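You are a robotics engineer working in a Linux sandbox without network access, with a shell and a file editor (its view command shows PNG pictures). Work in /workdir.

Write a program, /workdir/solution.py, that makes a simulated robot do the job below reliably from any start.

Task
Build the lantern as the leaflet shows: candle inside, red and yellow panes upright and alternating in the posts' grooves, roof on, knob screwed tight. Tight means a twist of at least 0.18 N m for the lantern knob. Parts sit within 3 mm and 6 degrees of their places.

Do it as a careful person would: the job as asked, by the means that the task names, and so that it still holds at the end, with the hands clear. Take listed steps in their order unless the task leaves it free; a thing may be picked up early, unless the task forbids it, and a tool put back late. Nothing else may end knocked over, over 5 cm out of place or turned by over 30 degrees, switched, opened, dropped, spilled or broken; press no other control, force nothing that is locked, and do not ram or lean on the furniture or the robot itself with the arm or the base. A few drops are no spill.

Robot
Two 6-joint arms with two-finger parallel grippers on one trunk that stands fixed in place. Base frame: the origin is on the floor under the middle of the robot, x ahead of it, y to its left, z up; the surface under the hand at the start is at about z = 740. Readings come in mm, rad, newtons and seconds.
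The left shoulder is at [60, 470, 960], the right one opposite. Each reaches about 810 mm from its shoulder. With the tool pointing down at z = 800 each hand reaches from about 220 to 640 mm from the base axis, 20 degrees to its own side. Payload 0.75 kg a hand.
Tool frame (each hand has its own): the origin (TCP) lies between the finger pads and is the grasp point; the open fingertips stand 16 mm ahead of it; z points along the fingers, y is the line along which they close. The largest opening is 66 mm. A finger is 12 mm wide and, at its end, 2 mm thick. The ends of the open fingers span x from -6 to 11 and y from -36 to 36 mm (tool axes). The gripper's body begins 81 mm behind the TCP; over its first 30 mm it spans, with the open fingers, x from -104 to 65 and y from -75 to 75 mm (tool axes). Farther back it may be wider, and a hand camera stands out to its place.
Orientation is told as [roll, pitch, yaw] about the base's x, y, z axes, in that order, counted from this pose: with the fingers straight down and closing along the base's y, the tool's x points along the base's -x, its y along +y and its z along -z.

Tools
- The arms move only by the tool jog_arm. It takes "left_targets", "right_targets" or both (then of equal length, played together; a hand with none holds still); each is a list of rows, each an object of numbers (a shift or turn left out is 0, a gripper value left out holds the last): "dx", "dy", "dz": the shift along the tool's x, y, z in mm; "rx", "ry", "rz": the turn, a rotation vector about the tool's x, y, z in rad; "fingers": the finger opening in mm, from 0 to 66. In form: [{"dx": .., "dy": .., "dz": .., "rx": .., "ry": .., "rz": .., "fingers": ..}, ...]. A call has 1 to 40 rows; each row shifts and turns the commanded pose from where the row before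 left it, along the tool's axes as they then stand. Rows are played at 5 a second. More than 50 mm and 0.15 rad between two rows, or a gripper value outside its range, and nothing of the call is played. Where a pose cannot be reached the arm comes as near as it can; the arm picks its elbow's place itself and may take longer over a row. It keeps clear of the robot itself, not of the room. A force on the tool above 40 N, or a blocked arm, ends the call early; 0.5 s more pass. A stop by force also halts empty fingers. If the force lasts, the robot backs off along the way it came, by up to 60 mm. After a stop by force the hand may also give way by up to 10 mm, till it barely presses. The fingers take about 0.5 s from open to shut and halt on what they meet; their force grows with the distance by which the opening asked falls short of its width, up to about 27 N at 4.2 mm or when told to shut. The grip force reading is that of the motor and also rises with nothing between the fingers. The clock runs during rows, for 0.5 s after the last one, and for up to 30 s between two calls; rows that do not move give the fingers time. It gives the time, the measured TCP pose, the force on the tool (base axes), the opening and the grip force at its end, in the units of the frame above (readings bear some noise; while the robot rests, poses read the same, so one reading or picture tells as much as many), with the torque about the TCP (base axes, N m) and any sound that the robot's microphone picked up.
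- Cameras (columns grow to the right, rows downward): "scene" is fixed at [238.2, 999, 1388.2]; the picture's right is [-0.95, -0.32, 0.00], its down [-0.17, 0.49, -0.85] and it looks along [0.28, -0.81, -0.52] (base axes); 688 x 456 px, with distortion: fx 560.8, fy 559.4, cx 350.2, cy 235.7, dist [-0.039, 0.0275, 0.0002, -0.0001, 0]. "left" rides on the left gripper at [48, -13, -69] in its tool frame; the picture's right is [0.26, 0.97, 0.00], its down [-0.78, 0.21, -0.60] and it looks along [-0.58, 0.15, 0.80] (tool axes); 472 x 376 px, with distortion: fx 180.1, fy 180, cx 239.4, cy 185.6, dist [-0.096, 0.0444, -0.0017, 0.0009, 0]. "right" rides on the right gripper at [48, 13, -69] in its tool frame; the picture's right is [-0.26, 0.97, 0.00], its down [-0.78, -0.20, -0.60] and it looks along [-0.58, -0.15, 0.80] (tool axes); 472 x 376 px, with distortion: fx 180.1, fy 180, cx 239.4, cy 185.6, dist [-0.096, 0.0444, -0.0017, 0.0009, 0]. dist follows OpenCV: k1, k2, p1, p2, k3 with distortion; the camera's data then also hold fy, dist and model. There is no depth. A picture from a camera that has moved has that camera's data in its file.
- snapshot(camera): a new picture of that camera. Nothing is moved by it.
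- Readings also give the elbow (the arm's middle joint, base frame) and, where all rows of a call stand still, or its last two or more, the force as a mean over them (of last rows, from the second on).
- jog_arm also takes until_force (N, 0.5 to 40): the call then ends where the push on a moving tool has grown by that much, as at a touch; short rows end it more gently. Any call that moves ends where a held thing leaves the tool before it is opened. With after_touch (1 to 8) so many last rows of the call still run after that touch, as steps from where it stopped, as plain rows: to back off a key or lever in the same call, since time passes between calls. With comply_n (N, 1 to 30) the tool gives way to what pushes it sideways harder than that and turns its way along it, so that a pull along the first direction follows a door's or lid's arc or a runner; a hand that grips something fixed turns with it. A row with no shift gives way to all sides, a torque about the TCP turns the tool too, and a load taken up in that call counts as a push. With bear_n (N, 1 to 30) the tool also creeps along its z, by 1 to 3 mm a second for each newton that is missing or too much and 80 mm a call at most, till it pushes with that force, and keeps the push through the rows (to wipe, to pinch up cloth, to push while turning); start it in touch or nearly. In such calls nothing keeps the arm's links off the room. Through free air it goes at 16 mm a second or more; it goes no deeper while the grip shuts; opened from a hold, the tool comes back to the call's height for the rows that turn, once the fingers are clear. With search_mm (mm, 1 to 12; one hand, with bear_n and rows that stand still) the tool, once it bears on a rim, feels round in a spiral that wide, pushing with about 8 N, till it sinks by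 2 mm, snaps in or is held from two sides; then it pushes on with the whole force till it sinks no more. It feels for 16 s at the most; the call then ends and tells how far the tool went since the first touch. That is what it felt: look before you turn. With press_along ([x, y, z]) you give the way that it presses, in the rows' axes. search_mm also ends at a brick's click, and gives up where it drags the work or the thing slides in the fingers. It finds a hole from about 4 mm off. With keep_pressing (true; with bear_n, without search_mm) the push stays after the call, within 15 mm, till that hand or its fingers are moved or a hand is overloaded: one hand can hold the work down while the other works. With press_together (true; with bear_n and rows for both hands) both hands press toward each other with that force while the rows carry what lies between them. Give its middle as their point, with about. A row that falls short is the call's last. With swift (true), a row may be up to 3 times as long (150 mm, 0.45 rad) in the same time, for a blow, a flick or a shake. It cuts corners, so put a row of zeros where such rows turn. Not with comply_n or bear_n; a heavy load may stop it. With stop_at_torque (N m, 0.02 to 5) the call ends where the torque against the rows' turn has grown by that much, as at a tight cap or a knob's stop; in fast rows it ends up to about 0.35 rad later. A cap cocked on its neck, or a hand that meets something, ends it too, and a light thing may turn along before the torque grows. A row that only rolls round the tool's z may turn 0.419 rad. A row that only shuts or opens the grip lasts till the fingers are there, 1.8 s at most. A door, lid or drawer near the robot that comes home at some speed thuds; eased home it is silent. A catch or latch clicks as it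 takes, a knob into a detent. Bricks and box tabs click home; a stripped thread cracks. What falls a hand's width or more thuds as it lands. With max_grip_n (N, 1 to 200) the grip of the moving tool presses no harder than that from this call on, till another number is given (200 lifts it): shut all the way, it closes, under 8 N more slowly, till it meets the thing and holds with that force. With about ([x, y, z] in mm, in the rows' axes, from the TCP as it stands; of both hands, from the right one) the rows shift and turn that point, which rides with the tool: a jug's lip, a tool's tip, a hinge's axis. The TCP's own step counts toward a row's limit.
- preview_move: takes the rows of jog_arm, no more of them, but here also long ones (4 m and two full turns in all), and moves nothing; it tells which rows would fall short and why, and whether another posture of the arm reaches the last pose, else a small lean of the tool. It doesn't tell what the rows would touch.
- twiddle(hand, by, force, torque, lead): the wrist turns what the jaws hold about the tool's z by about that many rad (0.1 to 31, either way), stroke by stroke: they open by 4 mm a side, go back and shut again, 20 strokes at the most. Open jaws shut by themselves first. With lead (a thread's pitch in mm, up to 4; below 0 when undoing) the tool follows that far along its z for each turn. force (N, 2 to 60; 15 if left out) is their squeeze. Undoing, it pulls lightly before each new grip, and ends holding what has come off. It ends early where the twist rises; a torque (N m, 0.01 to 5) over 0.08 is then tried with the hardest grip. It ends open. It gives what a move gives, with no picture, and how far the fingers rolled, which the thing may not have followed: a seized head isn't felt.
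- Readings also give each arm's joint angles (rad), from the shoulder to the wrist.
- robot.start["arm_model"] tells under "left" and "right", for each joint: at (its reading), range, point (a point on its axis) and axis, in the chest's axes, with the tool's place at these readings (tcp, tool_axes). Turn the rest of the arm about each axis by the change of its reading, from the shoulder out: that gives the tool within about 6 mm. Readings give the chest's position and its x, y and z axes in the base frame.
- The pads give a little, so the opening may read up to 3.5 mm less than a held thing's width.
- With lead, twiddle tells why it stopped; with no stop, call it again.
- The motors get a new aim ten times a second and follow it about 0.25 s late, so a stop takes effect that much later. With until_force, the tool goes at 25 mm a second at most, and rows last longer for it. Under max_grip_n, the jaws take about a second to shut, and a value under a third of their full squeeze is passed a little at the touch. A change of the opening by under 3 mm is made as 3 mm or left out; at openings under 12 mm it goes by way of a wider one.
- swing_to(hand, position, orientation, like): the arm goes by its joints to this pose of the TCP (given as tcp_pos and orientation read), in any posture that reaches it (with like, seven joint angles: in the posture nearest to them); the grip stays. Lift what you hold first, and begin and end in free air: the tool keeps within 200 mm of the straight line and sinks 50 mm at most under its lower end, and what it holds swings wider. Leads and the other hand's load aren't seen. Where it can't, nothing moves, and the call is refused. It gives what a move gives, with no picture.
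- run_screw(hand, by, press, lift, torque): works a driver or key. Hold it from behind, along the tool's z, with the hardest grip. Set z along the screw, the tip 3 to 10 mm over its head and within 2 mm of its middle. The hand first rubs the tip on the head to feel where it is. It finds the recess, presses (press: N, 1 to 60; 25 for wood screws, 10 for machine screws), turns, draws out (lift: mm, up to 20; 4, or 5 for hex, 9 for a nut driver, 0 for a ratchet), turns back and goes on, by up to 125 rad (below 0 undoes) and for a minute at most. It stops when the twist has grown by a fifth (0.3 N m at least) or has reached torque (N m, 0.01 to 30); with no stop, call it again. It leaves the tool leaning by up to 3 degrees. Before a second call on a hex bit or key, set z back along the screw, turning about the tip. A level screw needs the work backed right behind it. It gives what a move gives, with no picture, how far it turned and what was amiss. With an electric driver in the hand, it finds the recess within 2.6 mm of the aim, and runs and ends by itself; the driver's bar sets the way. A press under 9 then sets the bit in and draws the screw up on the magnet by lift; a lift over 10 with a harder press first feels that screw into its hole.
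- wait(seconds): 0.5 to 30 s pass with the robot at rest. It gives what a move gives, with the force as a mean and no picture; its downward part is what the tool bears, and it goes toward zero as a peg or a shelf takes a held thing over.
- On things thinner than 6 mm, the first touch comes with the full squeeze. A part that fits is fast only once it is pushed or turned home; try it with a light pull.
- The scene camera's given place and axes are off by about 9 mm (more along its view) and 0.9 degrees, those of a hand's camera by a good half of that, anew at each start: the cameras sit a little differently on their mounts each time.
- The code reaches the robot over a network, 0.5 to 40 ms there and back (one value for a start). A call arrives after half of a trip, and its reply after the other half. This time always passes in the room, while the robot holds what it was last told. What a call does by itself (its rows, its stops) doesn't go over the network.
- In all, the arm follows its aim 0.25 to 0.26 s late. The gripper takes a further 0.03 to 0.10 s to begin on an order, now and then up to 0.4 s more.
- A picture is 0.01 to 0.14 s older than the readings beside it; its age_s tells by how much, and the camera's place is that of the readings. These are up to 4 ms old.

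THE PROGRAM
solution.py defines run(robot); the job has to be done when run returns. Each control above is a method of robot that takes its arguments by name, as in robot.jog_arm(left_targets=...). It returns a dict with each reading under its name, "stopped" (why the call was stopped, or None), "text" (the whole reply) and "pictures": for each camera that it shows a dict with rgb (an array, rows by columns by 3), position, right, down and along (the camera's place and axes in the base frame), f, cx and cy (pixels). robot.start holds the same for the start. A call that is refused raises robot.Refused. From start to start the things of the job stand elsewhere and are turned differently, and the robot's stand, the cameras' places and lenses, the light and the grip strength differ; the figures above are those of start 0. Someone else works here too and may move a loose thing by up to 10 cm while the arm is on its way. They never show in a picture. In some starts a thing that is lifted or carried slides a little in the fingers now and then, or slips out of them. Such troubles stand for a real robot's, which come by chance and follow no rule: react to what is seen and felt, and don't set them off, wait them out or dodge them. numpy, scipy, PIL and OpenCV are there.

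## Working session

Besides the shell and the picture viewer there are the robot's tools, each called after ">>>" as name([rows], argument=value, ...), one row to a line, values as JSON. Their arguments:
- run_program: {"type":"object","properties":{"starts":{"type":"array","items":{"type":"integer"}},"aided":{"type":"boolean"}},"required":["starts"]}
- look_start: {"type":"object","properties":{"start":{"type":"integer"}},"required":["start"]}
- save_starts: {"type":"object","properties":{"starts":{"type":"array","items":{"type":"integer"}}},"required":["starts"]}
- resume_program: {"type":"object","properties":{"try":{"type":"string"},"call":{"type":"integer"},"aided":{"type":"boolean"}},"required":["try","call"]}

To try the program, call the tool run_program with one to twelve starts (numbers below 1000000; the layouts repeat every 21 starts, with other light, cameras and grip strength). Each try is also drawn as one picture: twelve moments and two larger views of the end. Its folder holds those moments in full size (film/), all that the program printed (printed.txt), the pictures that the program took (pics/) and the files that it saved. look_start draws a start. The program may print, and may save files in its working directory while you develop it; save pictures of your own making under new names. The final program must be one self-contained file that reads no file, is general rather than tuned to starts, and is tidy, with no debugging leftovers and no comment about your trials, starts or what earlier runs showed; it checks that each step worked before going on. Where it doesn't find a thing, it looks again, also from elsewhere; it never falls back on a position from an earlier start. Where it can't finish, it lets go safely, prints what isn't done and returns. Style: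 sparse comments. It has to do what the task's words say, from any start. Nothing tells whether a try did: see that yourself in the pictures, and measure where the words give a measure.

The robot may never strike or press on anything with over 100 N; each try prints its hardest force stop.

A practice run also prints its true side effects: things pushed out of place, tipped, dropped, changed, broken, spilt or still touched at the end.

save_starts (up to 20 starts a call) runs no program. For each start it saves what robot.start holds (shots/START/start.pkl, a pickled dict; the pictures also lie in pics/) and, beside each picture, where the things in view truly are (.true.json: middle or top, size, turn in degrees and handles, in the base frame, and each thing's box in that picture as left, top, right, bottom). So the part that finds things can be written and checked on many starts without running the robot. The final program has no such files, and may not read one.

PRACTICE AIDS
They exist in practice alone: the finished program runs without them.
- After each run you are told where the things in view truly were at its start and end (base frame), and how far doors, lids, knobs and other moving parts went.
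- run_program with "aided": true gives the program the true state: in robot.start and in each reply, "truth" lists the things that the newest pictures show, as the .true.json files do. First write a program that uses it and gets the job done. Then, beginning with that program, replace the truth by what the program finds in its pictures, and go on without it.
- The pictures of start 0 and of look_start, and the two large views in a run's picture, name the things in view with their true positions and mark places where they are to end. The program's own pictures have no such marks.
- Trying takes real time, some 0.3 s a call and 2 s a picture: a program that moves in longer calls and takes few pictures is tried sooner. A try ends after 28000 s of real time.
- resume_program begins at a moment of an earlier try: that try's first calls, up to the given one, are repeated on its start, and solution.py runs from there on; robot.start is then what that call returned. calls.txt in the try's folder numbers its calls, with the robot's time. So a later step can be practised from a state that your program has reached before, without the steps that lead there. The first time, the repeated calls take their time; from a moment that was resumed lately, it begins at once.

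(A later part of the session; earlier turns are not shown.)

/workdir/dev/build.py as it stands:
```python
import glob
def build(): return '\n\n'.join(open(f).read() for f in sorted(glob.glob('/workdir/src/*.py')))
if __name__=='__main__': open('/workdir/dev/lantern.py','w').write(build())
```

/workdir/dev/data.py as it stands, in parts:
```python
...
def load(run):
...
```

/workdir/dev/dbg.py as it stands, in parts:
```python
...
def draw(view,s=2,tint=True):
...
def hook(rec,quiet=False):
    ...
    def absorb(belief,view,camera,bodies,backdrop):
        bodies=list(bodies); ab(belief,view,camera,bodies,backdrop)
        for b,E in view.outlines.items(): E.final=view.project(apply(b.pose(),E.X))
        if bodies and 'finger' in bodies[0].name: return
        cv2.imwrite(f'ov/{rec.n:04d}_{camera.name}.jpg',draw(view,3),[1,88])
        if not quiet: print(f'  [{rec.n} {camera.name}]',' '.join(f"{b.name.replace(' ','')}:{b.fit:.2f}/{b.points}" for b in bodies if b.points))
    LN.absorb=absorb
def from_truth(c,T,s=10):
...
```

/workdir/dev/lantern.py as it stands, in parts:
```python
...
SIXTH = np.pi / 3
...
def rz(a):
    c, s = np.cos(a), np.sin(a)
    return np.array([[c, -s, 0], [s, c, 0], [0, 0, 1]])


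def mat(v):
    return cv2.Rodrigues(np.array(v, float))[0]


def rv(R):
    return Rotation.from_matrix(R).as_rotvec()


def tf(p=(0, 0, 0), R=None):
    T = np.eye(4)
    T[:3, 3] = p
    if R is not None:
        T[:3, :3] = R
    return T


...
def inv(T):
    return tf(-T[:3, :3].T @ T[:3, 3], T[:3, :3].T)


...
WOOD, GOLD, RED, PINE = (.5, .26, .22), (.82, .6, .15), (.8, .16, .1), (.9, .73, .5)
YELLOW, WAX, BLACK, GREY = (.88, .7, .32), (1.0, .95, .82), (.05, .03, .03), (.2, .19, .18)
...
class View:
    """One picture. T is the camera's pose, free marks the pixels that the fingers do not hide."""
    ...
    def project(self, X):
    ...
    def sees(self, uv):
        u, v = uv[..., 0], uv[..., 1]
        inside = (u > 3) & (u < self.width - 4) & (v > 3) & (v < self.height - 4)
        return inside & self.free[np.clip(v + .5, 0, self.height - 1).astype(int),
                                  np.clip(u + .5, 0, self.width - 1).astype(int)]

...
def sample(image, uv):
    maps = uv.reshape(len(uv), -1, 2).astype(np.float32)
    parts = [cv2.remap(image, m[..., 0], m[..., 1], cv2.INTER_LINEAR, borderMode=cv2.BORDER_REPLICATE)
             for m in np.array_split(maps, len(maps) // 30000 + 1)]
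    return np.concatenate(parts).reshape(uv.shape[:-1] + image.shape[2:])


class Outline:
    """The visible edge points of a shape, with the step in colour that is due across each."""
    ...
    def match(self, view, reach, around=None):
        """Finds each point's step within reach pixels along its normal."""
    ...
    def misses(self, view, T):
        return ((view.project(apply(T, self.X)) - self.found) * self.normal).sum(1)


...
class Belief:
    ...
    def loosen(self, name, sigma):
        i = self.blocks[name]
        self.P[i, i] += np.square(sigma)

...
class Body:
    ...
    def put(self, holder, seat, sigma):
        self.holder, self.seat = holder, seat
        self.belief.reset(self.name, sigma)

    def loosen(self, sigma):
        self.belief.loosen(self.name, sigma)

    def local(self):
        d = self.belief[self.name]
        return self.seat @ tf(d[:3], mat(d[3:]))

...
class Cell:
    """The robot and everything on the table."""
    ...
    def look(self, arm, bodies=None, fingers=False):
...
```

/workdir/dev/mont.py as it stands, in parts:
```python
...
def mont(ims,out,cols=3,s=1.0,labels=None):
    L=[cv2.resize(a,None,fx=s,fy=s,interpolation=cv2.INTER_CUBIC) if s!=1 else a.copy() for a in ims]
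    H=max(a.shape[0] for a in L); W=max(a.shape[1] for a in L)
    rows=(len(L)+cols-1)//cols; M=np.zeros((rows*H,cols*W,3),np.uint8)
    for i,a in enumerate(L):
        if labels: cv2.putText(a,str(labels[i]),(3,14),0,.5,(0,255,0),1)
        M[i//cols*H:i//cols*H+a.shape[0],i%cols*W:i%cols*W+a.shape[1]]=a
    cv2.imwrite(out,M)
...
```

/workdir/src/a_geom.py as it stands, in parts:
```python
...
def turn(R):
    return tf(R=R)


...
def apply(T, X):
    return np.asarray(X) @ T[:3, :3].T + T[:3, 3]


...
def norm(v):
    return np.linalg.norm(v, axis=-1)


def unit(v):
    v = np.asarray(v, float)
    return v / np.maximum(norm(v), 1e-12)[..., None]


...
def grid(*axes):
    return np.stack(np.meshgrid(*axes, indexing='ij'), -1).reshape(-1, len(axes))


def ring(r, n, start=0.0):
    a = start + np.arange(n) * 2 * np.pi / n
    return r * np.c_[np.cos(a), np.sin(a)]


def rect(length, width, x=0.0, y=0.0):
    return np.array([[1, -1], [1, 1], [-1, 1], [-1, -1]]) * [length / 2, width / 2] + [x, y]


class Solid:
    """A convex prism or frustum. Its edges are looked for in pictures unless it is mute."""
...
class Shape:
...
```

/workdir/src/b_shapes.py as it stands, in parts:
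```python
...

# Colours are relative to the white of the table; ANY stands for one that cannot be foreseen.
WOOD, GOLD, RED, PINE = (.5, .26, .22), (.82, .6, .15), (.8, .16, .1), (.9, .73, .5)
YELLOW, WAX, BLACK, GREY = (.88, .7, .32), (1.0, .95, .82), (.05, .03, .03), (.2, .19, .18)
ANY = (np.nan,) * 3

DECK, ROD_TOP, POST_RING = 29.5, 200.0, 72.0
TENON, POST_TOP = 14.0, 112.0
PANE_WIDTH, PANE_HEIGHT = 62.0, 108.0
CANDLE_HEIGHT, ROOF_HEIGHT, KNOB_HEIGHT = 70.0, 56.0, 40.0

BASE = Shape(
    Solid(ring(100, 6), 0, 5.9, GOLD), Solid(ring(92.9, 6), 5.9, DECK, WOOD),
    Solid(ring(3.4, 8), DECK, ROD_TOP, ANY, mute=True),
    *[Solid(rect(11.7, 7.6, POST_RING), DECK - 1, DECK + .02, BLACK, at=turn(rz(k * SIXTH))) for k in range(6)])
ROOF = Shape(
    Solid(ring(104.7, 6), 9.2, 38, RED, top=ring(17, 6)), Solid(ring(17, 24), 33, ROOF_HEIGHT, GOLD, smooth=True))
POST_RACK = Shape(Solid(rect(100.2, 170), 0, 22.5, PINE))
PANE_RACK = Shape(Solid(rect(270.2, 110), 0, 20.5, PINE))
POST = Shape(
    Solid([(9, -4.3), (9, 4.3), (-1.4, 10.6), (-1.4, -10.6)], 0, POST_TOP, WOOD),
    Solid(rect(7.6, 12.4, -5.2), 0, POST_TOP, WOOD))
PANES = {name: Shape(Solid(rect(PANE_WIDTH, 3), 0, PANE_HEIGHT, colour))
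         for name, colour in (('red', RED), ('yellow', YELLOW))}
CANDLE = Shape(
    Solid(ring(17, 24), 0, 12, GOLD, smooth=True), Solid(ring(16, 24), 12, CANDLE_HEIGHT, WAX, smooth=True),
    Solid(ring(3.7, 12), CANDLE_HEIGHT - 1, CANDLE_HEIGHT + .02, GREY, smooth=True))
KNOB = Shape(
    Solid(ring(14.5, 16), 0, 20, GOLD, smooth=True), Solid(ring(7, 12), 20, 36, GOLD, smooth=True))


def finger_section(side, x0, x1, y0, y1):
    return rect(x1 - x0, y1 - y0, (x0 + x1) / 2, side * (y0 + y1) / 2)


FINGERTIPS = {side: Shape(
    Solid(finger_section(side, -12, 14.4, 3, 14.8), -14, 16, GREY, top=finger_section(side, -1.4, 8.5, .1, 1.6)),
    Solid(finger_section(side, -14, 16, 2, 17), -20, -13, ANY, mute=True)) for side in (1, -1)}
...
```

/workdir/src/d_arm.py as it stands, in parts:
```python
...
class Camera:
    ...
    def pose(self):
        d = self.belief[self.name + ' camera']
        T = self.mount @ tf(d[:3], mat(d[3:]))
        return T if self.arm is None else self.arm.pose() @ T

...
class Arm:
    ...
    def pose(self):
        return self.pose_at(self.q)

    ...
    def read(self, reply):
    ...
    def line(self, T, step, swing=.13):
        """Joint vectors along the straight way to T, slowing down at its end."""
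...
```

View /workdir/tmp/m.png

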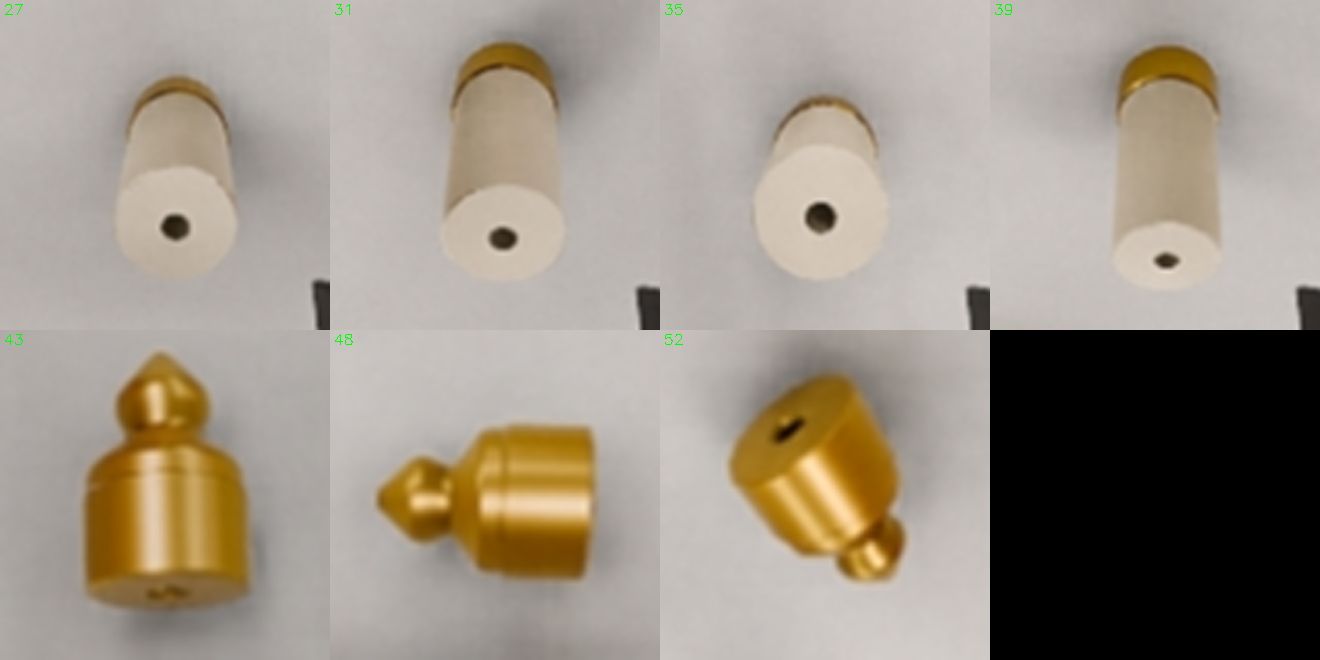

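View /workdir/tmp/m2.png

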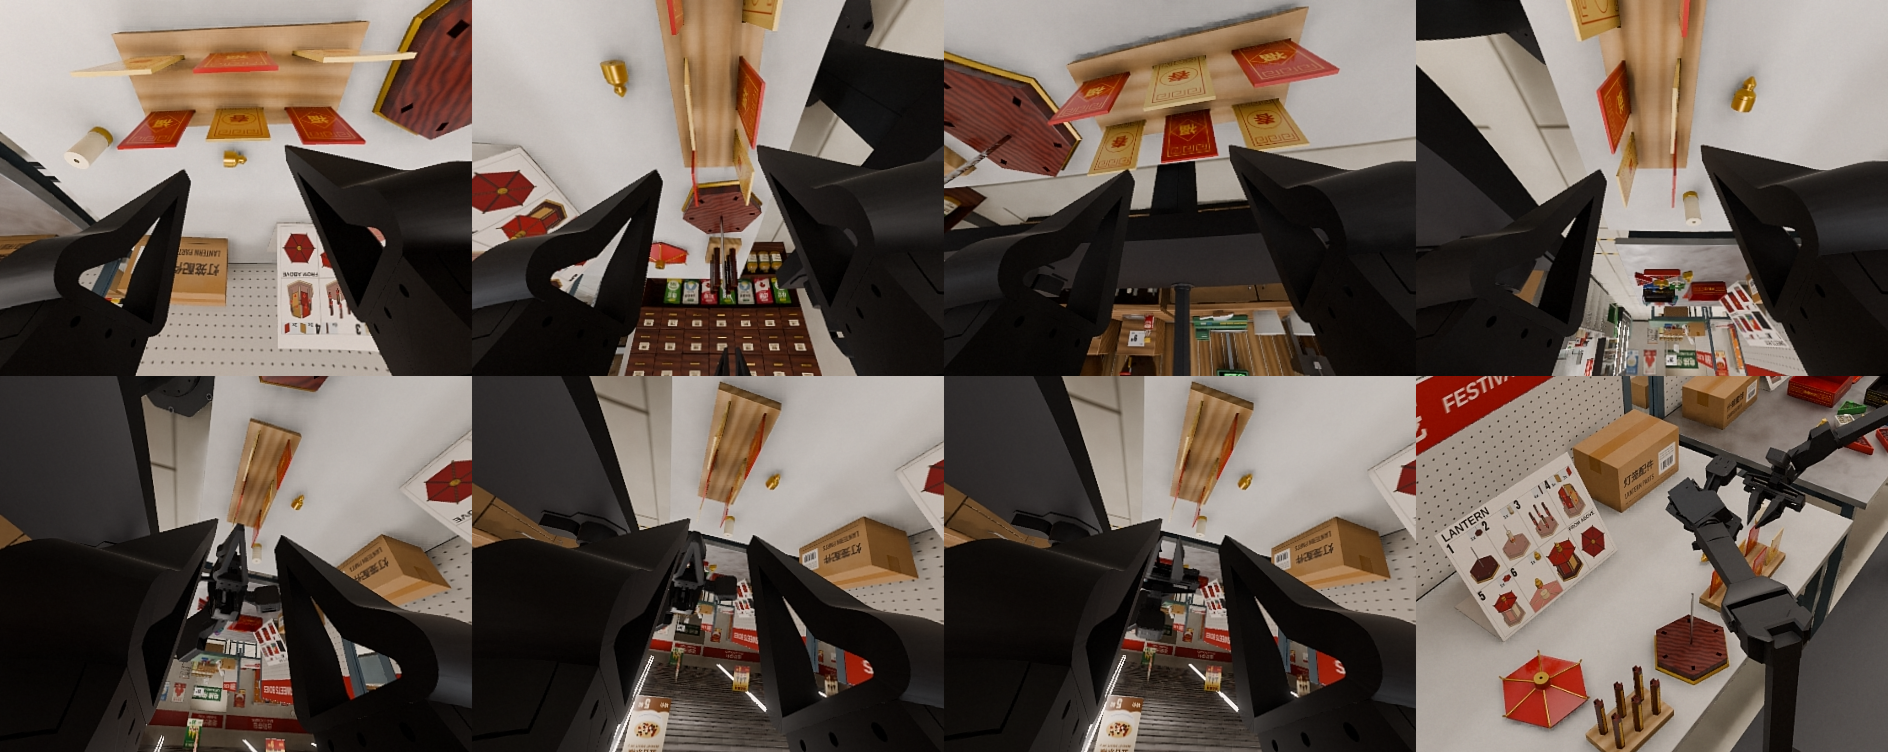

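```bash
cd /workdir/dev; cat > g1.py <<'E'
from dbg import *; from mont import mont
class Fake:
    def __init__(s,st): s.start=st
cands=[]
for s in range(20):
    S=pickle.load(open(f'../shots/{s}/start.pkl','rb')); c=Cell(Fake(S)); v=View(S['pictures']['scene'])
    for a in c.arms:
        T=a.pose(); u=v.project(apply(T,(0,0,-80))); d=apply(inv(T),v.T[:3,3])
        if 60<u[0]<630 and 60<u[1]<400: cands.append((s,a.name,unit(d+[0,0,80]),norm(d),v,T))
def rect_view(v,T,ax,d):
    k=2.2; a=np.arange(-150,150,1/k); z=np.arange(-260,40,1/k); G=grid(z,a); X=np.zeros((len(G),3)); X[:,ax]=G[:,1]; X[:,2]=G[:,0]
    im=sample(v.rgb[...,::-1].copy(),v.project(apply(T,X)).reshape(len(z),len(a),2)); im=np.clip((im/255.)**.55*255,0,255).astype('uint8')
    for g in range(-150,150,50): cv2.line(im,(int((g+150)*k),0),(int((g+150)*k),999),(0,200,0) if g else (0,0,255),1)
    for g in range(-250,40,50): cv2.line(im,(0,int((g+260)*k)),(999,int((g+260)*k)),(0,200,0) if g else (0,0,255),1)
    return im
ims=[]
for ax,n in ((0,2),(1,1)):
    best=sorted(cands,key=lambda c:-abs(c[2][1-ax])+c[3]/6000)[:n]
    for b in best: print(b[:4]); ims.append(rect_view(b[4],b[5],ax,b[2]))
mont(ims,'../tmp/m.png',3,.8)
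E
python3 g1.py; cat > g2.py <<'E'
from dbg import *; from mont import mont
V=pickle.load(open('../runs/010_start17/views.pkl','rb')); L=pickle.load(open('../runs/010_start17/log.pkl','rb'))
from scipy.optimize import least_squares
def views(tag):
    out=[]
    for t,n,h,T,free,poses,_,_ in V:
        if t==tag: v=View(L[n][2]['pictures'][h]); v.T=T; v.free=free; out.append((v,poses[tag]))
    return out
def lathe(prof,col,n=24):
    return [Solid(ring(r0,n),z0,z1,col,top=ring(r1,n),smooth=True) for (r0,z0),(r1,z1) in zip(prof,prof[1:])]
def fit(tag,shape,p0,pose0,dof):
    vs=views(tag); x=np.r_[p0,np.zeros(len(dof)),np.zeros(2*len(vs))]; k=len(p0)
    def Tof(x,i):
        d=np.zeros(6); d[dof]=x[k:k+len(dof)]; e=x[k+len(dof)+2*i:][:2]
        return tf(vs[i][0].T[:3,:2]@e)@pose0@tf(d[:3],mat(d[3:]/30))
    for reach in (5,4,3,2,1.5,1.5):
        S=shape(x[:k]); Es=[Outline(v,S,Tof(x,i),gap=1.5) for i,(v,_) in enumerate(vs)]
        for E,(v,_) in zip(Es,vs): E.match(v,reach)
        def res(y):
            S=shape(y[:k]); r=[]
            for i,(E,(v,_)) in enumerate(zip(Es,vs)):
                E.X=S.a[E.edge]+E.t[:,None]*(S.b[E.edge]-S.a[E.edge]); r.append(E.misses(v,Tof(y,i))*np.sqrt(E.weight))
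            return np.r_[np.concatenate(r),(y[:k]-p0)*.15,y[k+len(dof):]*.4]
        x=least_squares(res,x,loss='soft_l1',f_scale=.5).x
    r=res(x); print(tag,x,'rms',np.sqrt((r**2).mean())); ims=[]
    for i,(E,(v,_)) in enumerate(zip(Es,vs)):
        E.final=v.project(apply(Tof(x,i),E.X)); v.outlines={0:E}; u=(E.final.mean(0)+.5)*4
        ims.append(cv2.getRectSubPix(draw(v,4,False),(380,380),tuple(map(float,u))))
    return ims
ims=fit('knob',lambda p:Shape(*lathe([(p[0],0),(p[0],p[1]),(p[2],p[3]),(p[4],p[5]),(p[4],p[6]),(.5,p[7])],GOLD)),np.array([13.,17,6,25,7.5,28,33,40]),views('knob')[0][1],[0,1,2,3])
ims+=fit('candle',lambda p:Shape(Solid(ring(p[0],24),0,p[1],GOLD,smooth=True),Solid(ring(p[2],24),p[1],p[3],(1,.92,.8),smooth=True),Solid(ring(p[4],12),p[3]-1,p[3]+.02,GREY,smooth=True)),np.array([17.,12,16,70,3.7]),views('candle')[0][1],[0,1])
mont(ims,'../tmp/m2.png',4,.8)
for v,T in views('candle')[:2]+views('knob')[:1]:
    print([sample(v.img,v.project(apply(T,np.array([p],float)))[None])[0,0] for p in ((8,0,70),(0,0,40),(0,0,10),(-40,0,0),(40,0,0))])
E
python3 g2.py
```

```text
(7, 'left', array([-0.06,  0.91, -0.41]), np.float64(766.1285126129837))
(9, 'left', array([-0.02,  0.9 , -0.44]), np.float64(724.4891139407382))
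(18, 'right', array([ 0.84, -0.18, -0.51]), np.float64(1209.55215436979))
knob [13.76 18.18  6.39 25.49  7.79 31.73 32.79 40.8  -0.11  0.69  3.31 -0.36  0.36 -0.26  0.23 -0.13  0.53  0.18] rms 0.3608206089923584
candle [16.7  15.36 16.1  69.88  3.62 -4.02  2.42 -0.69 -1.17 -1.39 -0.51  1.65 -0.72 -0.07 -1.6 ] rms 0.3545533361569669
[array([1.03, 1.  , 0.93], dtype=float32), array([1.09, 1.05, 0.99], dtype=float32), array([0.94, 0.88, 0.78], dtype=float32), array([0.92, 0.92, 0.91], dtype=float32), array([0.98, 0.99, 0.98], dtype=float32)]
[array([1.01, 0.97, 0.92], dtype=float32), array([0.88, 0.81, 0.7 ], dtype=float32), array([0.88, 0.81, 0.7 ], dtype=float32), array([0.83, 0.83, 0.83], dtype=float32), array([0.94, 0.93, 0.93], dtype=float32)]
[array([1.02, 1.02, 1.01], dtype=float32), array([0.89, 0.68, 0.15], dtype=float32), array([1.08, 0.89, 0.53], dtype=float32), array([1.22, 1.1 , 0.91], dtype=float32), array([0.82, 0.82, 0.8 ], dtype=float32)]
```

View /workdir/tmp/m.png

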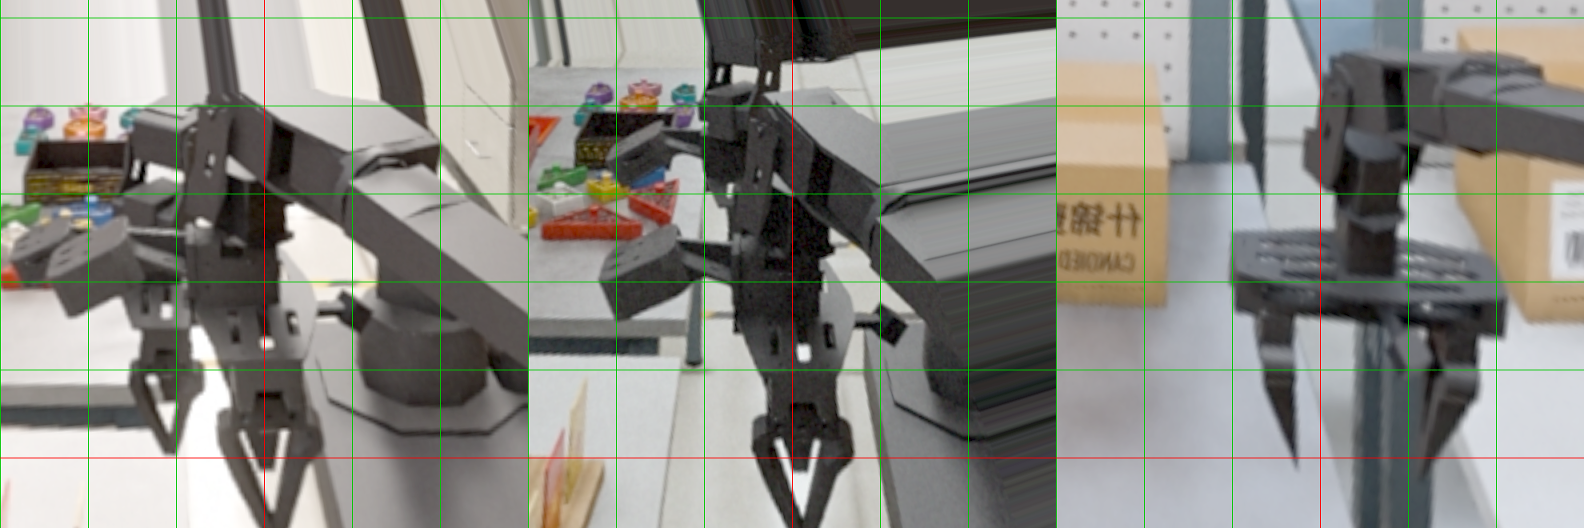

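View /workdir/tmp/m2.png

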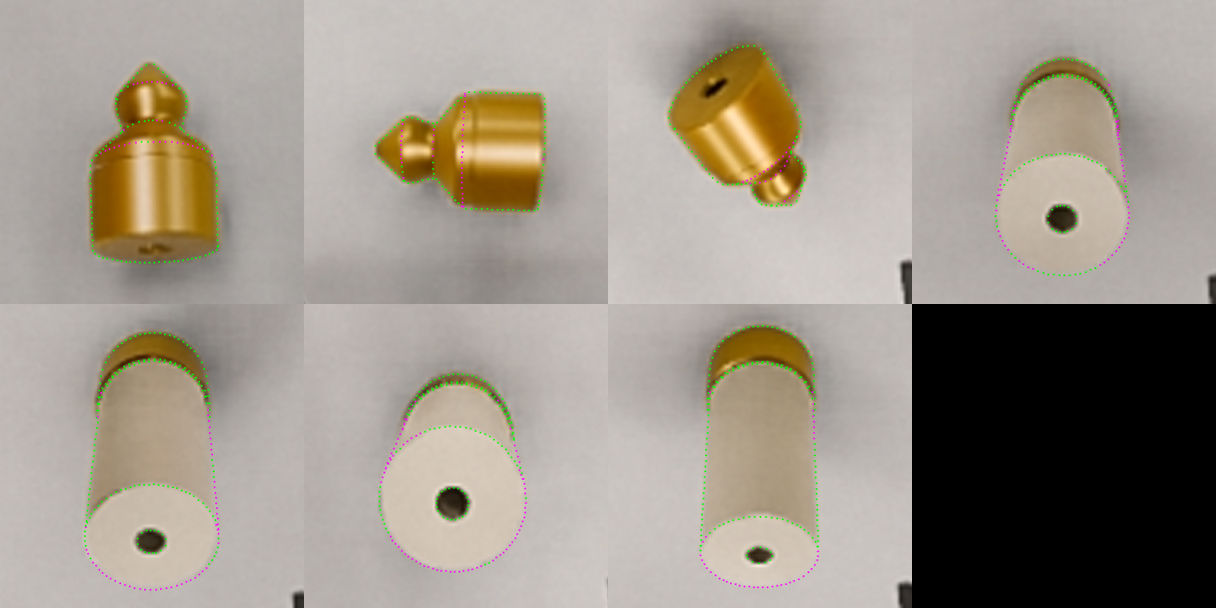

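```bash
cd /workdir/dev; cat > g3.py <<'E'
from dbg import *; from mont import mont
ims=[]
for s in range(20):
    S=pickle.load(open(f'../shots/{s}/start.pkl','rb')); v=View(S['pictures']['scene'])
    xs=np.arange(1000,100,-5.); ys=np.arange(950,-850,-5.); G=grid(xs,ys); uv=v.project(np.c_[G,np.full(len(G),740)]).reshape(len(xs),len(ys),2)
    im=sample(v.rgb[...,::-1].copy(),uv)*v.sees(uv)[...,None].astype('uint8')
    for x in (300,800): im[int((1000-x)/5),::3]=(0,255,0)
    for y in (-500,0,500): im[::3,int((950-y)/5)]=(0,255,0)
    ims.append(im)
mont(ims,'../tmp/m.png',4,1.1,list(range(20)))
E
python3 g3.py
```

```text
(no output)
```

View /workdir/tmp/m.png

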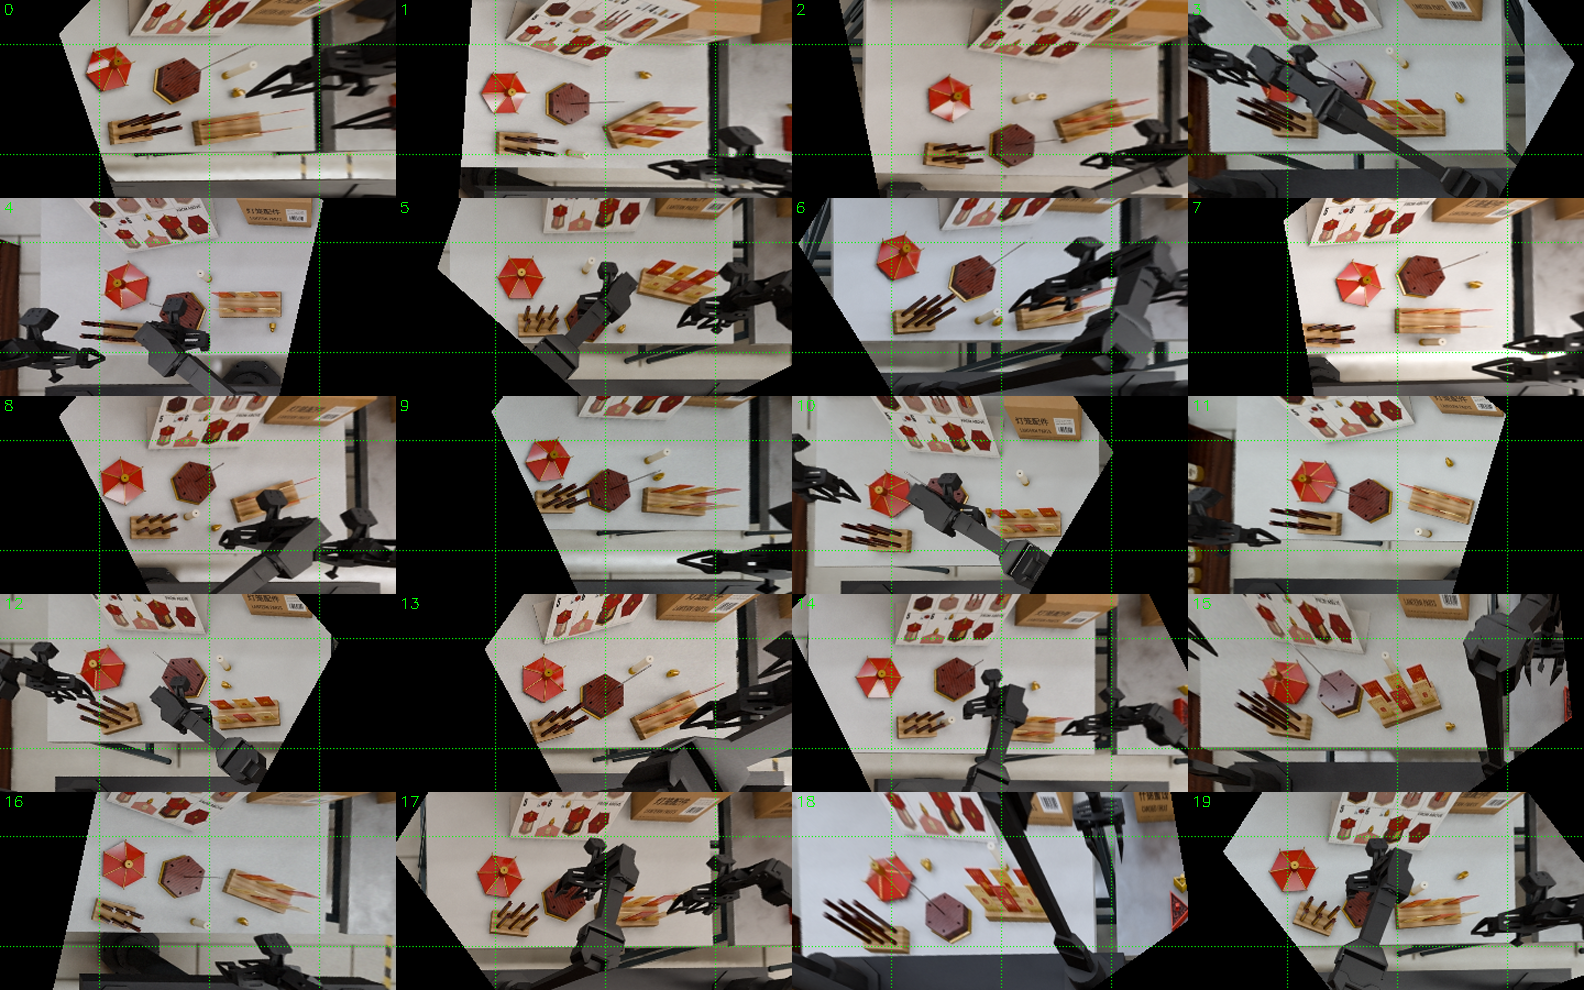

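```bash
cd /workdir/dev
cat > g4.py <<'E'
from dbg import *; from mont import mont
class Fake:
    Refused=Exception
    def __init__(s,L): s.start=L[0][2]
    def snapshot(s,camera): return s.cur
L=pickle.load(open('../runs/008_start18/log.pkl','rb')); rb=Fake(L); c=Cell(rb); from_truth(c,L[0][2]['truth']); V={}
for n,e in enumerate(L):
    if n==0: continue
    if e[0]!='snapshot': c.left.read(e[2]); continue
    rb.cur=e[2]; v=c.look(c.left,[c.base,c.roof,c.post_rack,c.pane_rack],fingers=n<15); V[n]=(v,[p.pose() for p in c.posts],c.base.pose(),c.post_rack.pose())
pickle.dump(V,open('../tmp/V8.pkl','wb'))
ims=[]
for n,k in ((19,1),(19,4),(17,1),(14,0),(19,3),(17,3)):
    v,P,_,_=V[n]; T=P[k]; g=grid(np.arange(-16,16,.1),np.arange(-16,16,.1)); uv=v.project(apply(T,np.c_[-g[:,0],-g[:,1],np.full(len(g),112)])).reshape(320,320,2)
    im=cv2.remap(v.rgb[...,::-1].copy(),uv[...,0].astype('f'),uv[...,1].astype('f'),cv2.INTER_CUBIC); im=((im/255.)**.6*255).astype('uint8')
    cv2.polylines(im,[np.round(160-ring(10.4,6,np.pi/6)[:,::-1]*10).astype(int)],True,(0,255,0)); ims.append(im); print(apply(inv(T),v.T[:3,3])-[0,0,112])
mont(ims,'../tmp/m.png',3,1)
E
python3 g4.py
```

```text
[-16.72  -1.57  68.49]
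[33.28 -1.57 68.49]
[-15.1   -1.5   97.63]
[-17.53  53.32 115.87]
[33.28 53.43 68.49]
[34.9  53.5  97.63]
```

View /workdir/tmp/m.png

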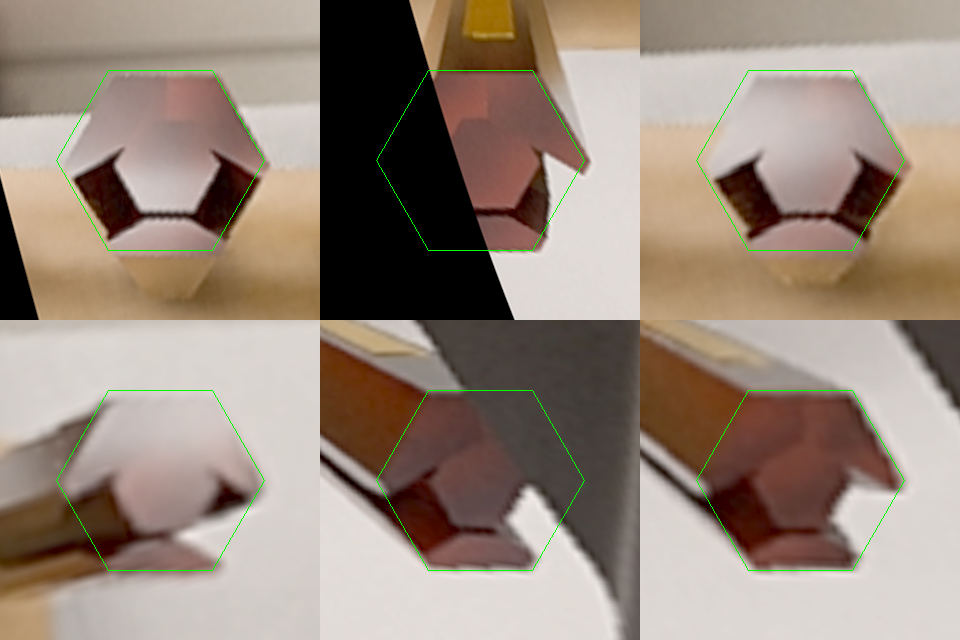

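```bash
cd /workdir; python3 - <<'E'
s=open('src/b_shapes.py').read()
i=s.index('# Colours are'); j=s.index('def finger_section')
s=s[:i]+'''# Colours are relative to the white of the table; ANY stands for one that cannot be foreseen.
WOOD, GOLD, RED, PINE = (.5, .26, .22), (.82, .6, .15), (.8, .16, .1), (.9, .73, .5)
YELLOW, WAX, STEEL = (.88, .7, .32), (1.1, 1.03, .9), (.75, .73, .7)
BLACK, GREY, ANY = (.05, .03, .03), (.2, .19, .18), (np.nan,) * 3

DECK, ROD_TOP, POST_RING = 29.0, 200.0, 72.0
TENON, POST_TOP = 14.0, 112.0
PANE_WIDTH, PANE_HEIGHT = 62.0, 108.0
CANDLE_HEIGHT, ROOF_HEIGHT = 70.0, 56.0


def lathe(colour, *profile, sides=16):
    return [Solid(ring(r0, sides), z0, z1, colour, top=ring(r1, sides), smooth=True)
            for (r0, z0), (r1, z1) in zip(profile, profile[1:])]


BASE = Shape(
    Solid(ring(100, 6), 0, 5.9, GOLD), Solid(ring(92.9, 6), 5.9, DECK, WOOD),
    *lathe(STEEL, (3, DECK), (3, ROD_TOP), sides=12),
    *[Solid(rect(11.7, 7.6, POST_RING), DECK - 1, DECK + .02, BLACK, at=turn(rz(k * SIXTH))) for k in range(6)])
ROOF = Shape(
    Solid(ring(104.7, 6), 9.2, 38, RED, top=ring(17, 6)), *lathe(GOLD, (17, 33), (17, ROOF_HEIGHT), sides=24))
POST_RACK = Shape(Solid(rect(100.2, 170), 0, 22.3, PINE))
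PANE_RACK = Shape(Solid(rect(270.2, 110), 0, 20.3, PINE))
POST = Shape(
    Solid([(9, -5.2), (9, 5.2), (-.3, 10.4), (-.3, -10.4)], 0, POST_TOP, WOOD),
    Solid(rect(8.7, 10.4, -4.65), 0, POST_TOP, WOOD), Solid(rect(11, 7), -TENON, 0, WOOD))
PANES = {name: Shape(Solid(rect(PANE_WIDTH, 3), 0, PANE_HEIGHT, colour))
         for name, colour in (('red', RED), ('yellow', YELLOW))}
CANDLE = Shape(
    *lathe(GOLD, (16.8, 0), (16.8, 15.2)), *lathe(WAX, (16.2, 15.2), (16.2, CANDLE_HEIGHT)),
    *lathe(GREY, (3.7, CANDLE_HEIGHT - 1), (3.7, CANDLE_HEIGHT + .02), sides=12))
KNOB = Shape(*lathe(GOLD, (13.8, 0), (13.8, 18.2), (6.4, 25.5), (7.8, 32), (.6, 40.4)))


'''+s[j:]
open('src/b_shapes.py','w').write(s)
E
python3 dev/build.py; cd dev; cat > g5.py <<'E'
from dbg import *; from mont import mont
class Fake:
    Refused=Exception
    def __init__(s,L): s.start=L[0][2]
    def snapshot(s,camera): return s.cur
L=pickle.load(open('../runs/010_start17/log.pkl','rb')); rb=Fake(L); c=Cell(rb); from_truth(c,L[0][2]['truth']); ims=[]
for k,p in enumerate(c.panes): p.put(c.pane_rack,tf((93*(k%3-1),32*(2*(k//3)-1),8.)),[1.5,1.5,.5,.05,.003,.01])
for n,e in enumerate(L):
    if n==0: continue
    if e[0]!='snapshot': c.right.read(e[2]); continue
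    if e[1]['camera']!='right': continue
    rb.cur=e[2]
    if n>49 and n<54: c.pane_rack.loosen([6,6,0,0,0,.03])
    v=c.look(c.right,[c.pane_rack,c.knob,c.candle]+(c.panes if n>20 else []),fingers=n<26)
    print(n,' '.join(f"{b.name.replace(' ','')}:{b.fit:.2f}/{b.points}" for b in c.bodies if b.points))
    if n in (60,63,66): ims.append(draw(v,2)[:400])
for p in c.panes: T=p.local(); print(T[:3,3],rv(T[:3,:3])*57.3,apply(T,(0,0,108)))
mont(ims,'../tmp/m.png',1,1)
E
python3 g5.py
```

```text
16 candle:0.85/48 knob:0.71/63 panerack:1.00/110
18 knob:0.66/65 panerack:0.99/95
20 knob:0.70/61 panerack:0.87/103
22 candle:0.94/65 knob:0.64/56 panerack:0.92/86 pane1:0.68/59 pane2:0.60/57 pane4:0.59/54 pane5:0.82/57
24 candle:0.79/19 knob:0.66/59 panerack:0.94/35 pane0:0.37/62 pane1:0.85/52 pane3:1.00/59 pane4:0.51/69 pane5:1.00/71
27 candle:0.78/123 knob:0.98/42 panerack:0.98/55 pane5:0.89/19
31 candle:0.89/138
35 candle:0.73/125 knob:0.95/37 panerack:0.85/109 pane0:0.44/43 pane1:0.94/18 pane3:0.79/42 pane4:0.26/53 pane5:0.81/70
39 candle:0.86/137 knob:0.88/17 panerack:0.80/65 pane4:0.45/11 pane5:1.00/36
43 candle:1.00/13 knob:0.68/130 panerack:0.72/71 pane4:0.48/31 pane5:0.98/45
48 knob:0.59/119 panerack:1.00/79 pane2:0.94/17 pane4:0.12/41 pane5:0.83/12
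52 knob:0.70/104 panerack:0.05/78 pane4:0.14/42 pane5:0.00/16
56 candle:0.82/67 knob:0.52/62 panerack:0.85/192 pane0:0.19/73 pane1:0.90/73 pane2:0.18/71 pane3:0.97/66 pane4:0.36/77 pane5:1.00/71
60 knob:0.61/70 panerack:1.00/80 pane0:0.51/65 pane1:0.85/73 pane2:0.63/19 pane3:0.88/56 pane4:0.14/74 pane5:1.00/19
64 panerack:0.99/182 pane0:0.56/64 pane1:0.99/82 pane2:0.58/53 pane3:0.86/72 pane4:0.64/81 pane5:0.99/76
68 candle:0.78/67 knob:0.76/74 panerack:0.99/84 pane0:0.86/28 pane1:1.00/78 pane2:0.54/63 pane3:0.90/20 pane4:0.33/82 pane5:0.83/58
[-93.3  -32.77   7.3 ] [ 3.55 -0.06 -0.11] [-93.42 -39.45 115.1 ]
[ -0.14 -31.77   7.41] [ 3.05 -0.    0.12] [ -0.14 -37.52 115.25]
[ 93.15 -32.86   7.05] [ 1.83  0.11 -0.19] [ 93.35 -36.31 115.  ]
[-93.33  32.25   7.24] [ 3.1   0.01 -0.12] [-93.31  26.4  115.08]
[-0.3  32.69  7.02] [4.63 0.07 0.18] [ -0.16  23.97 114.67]
[92.98 32.2   7.47] [ 2.98 -0.09  0.18] [ 92.81  26.59 115.32]
```

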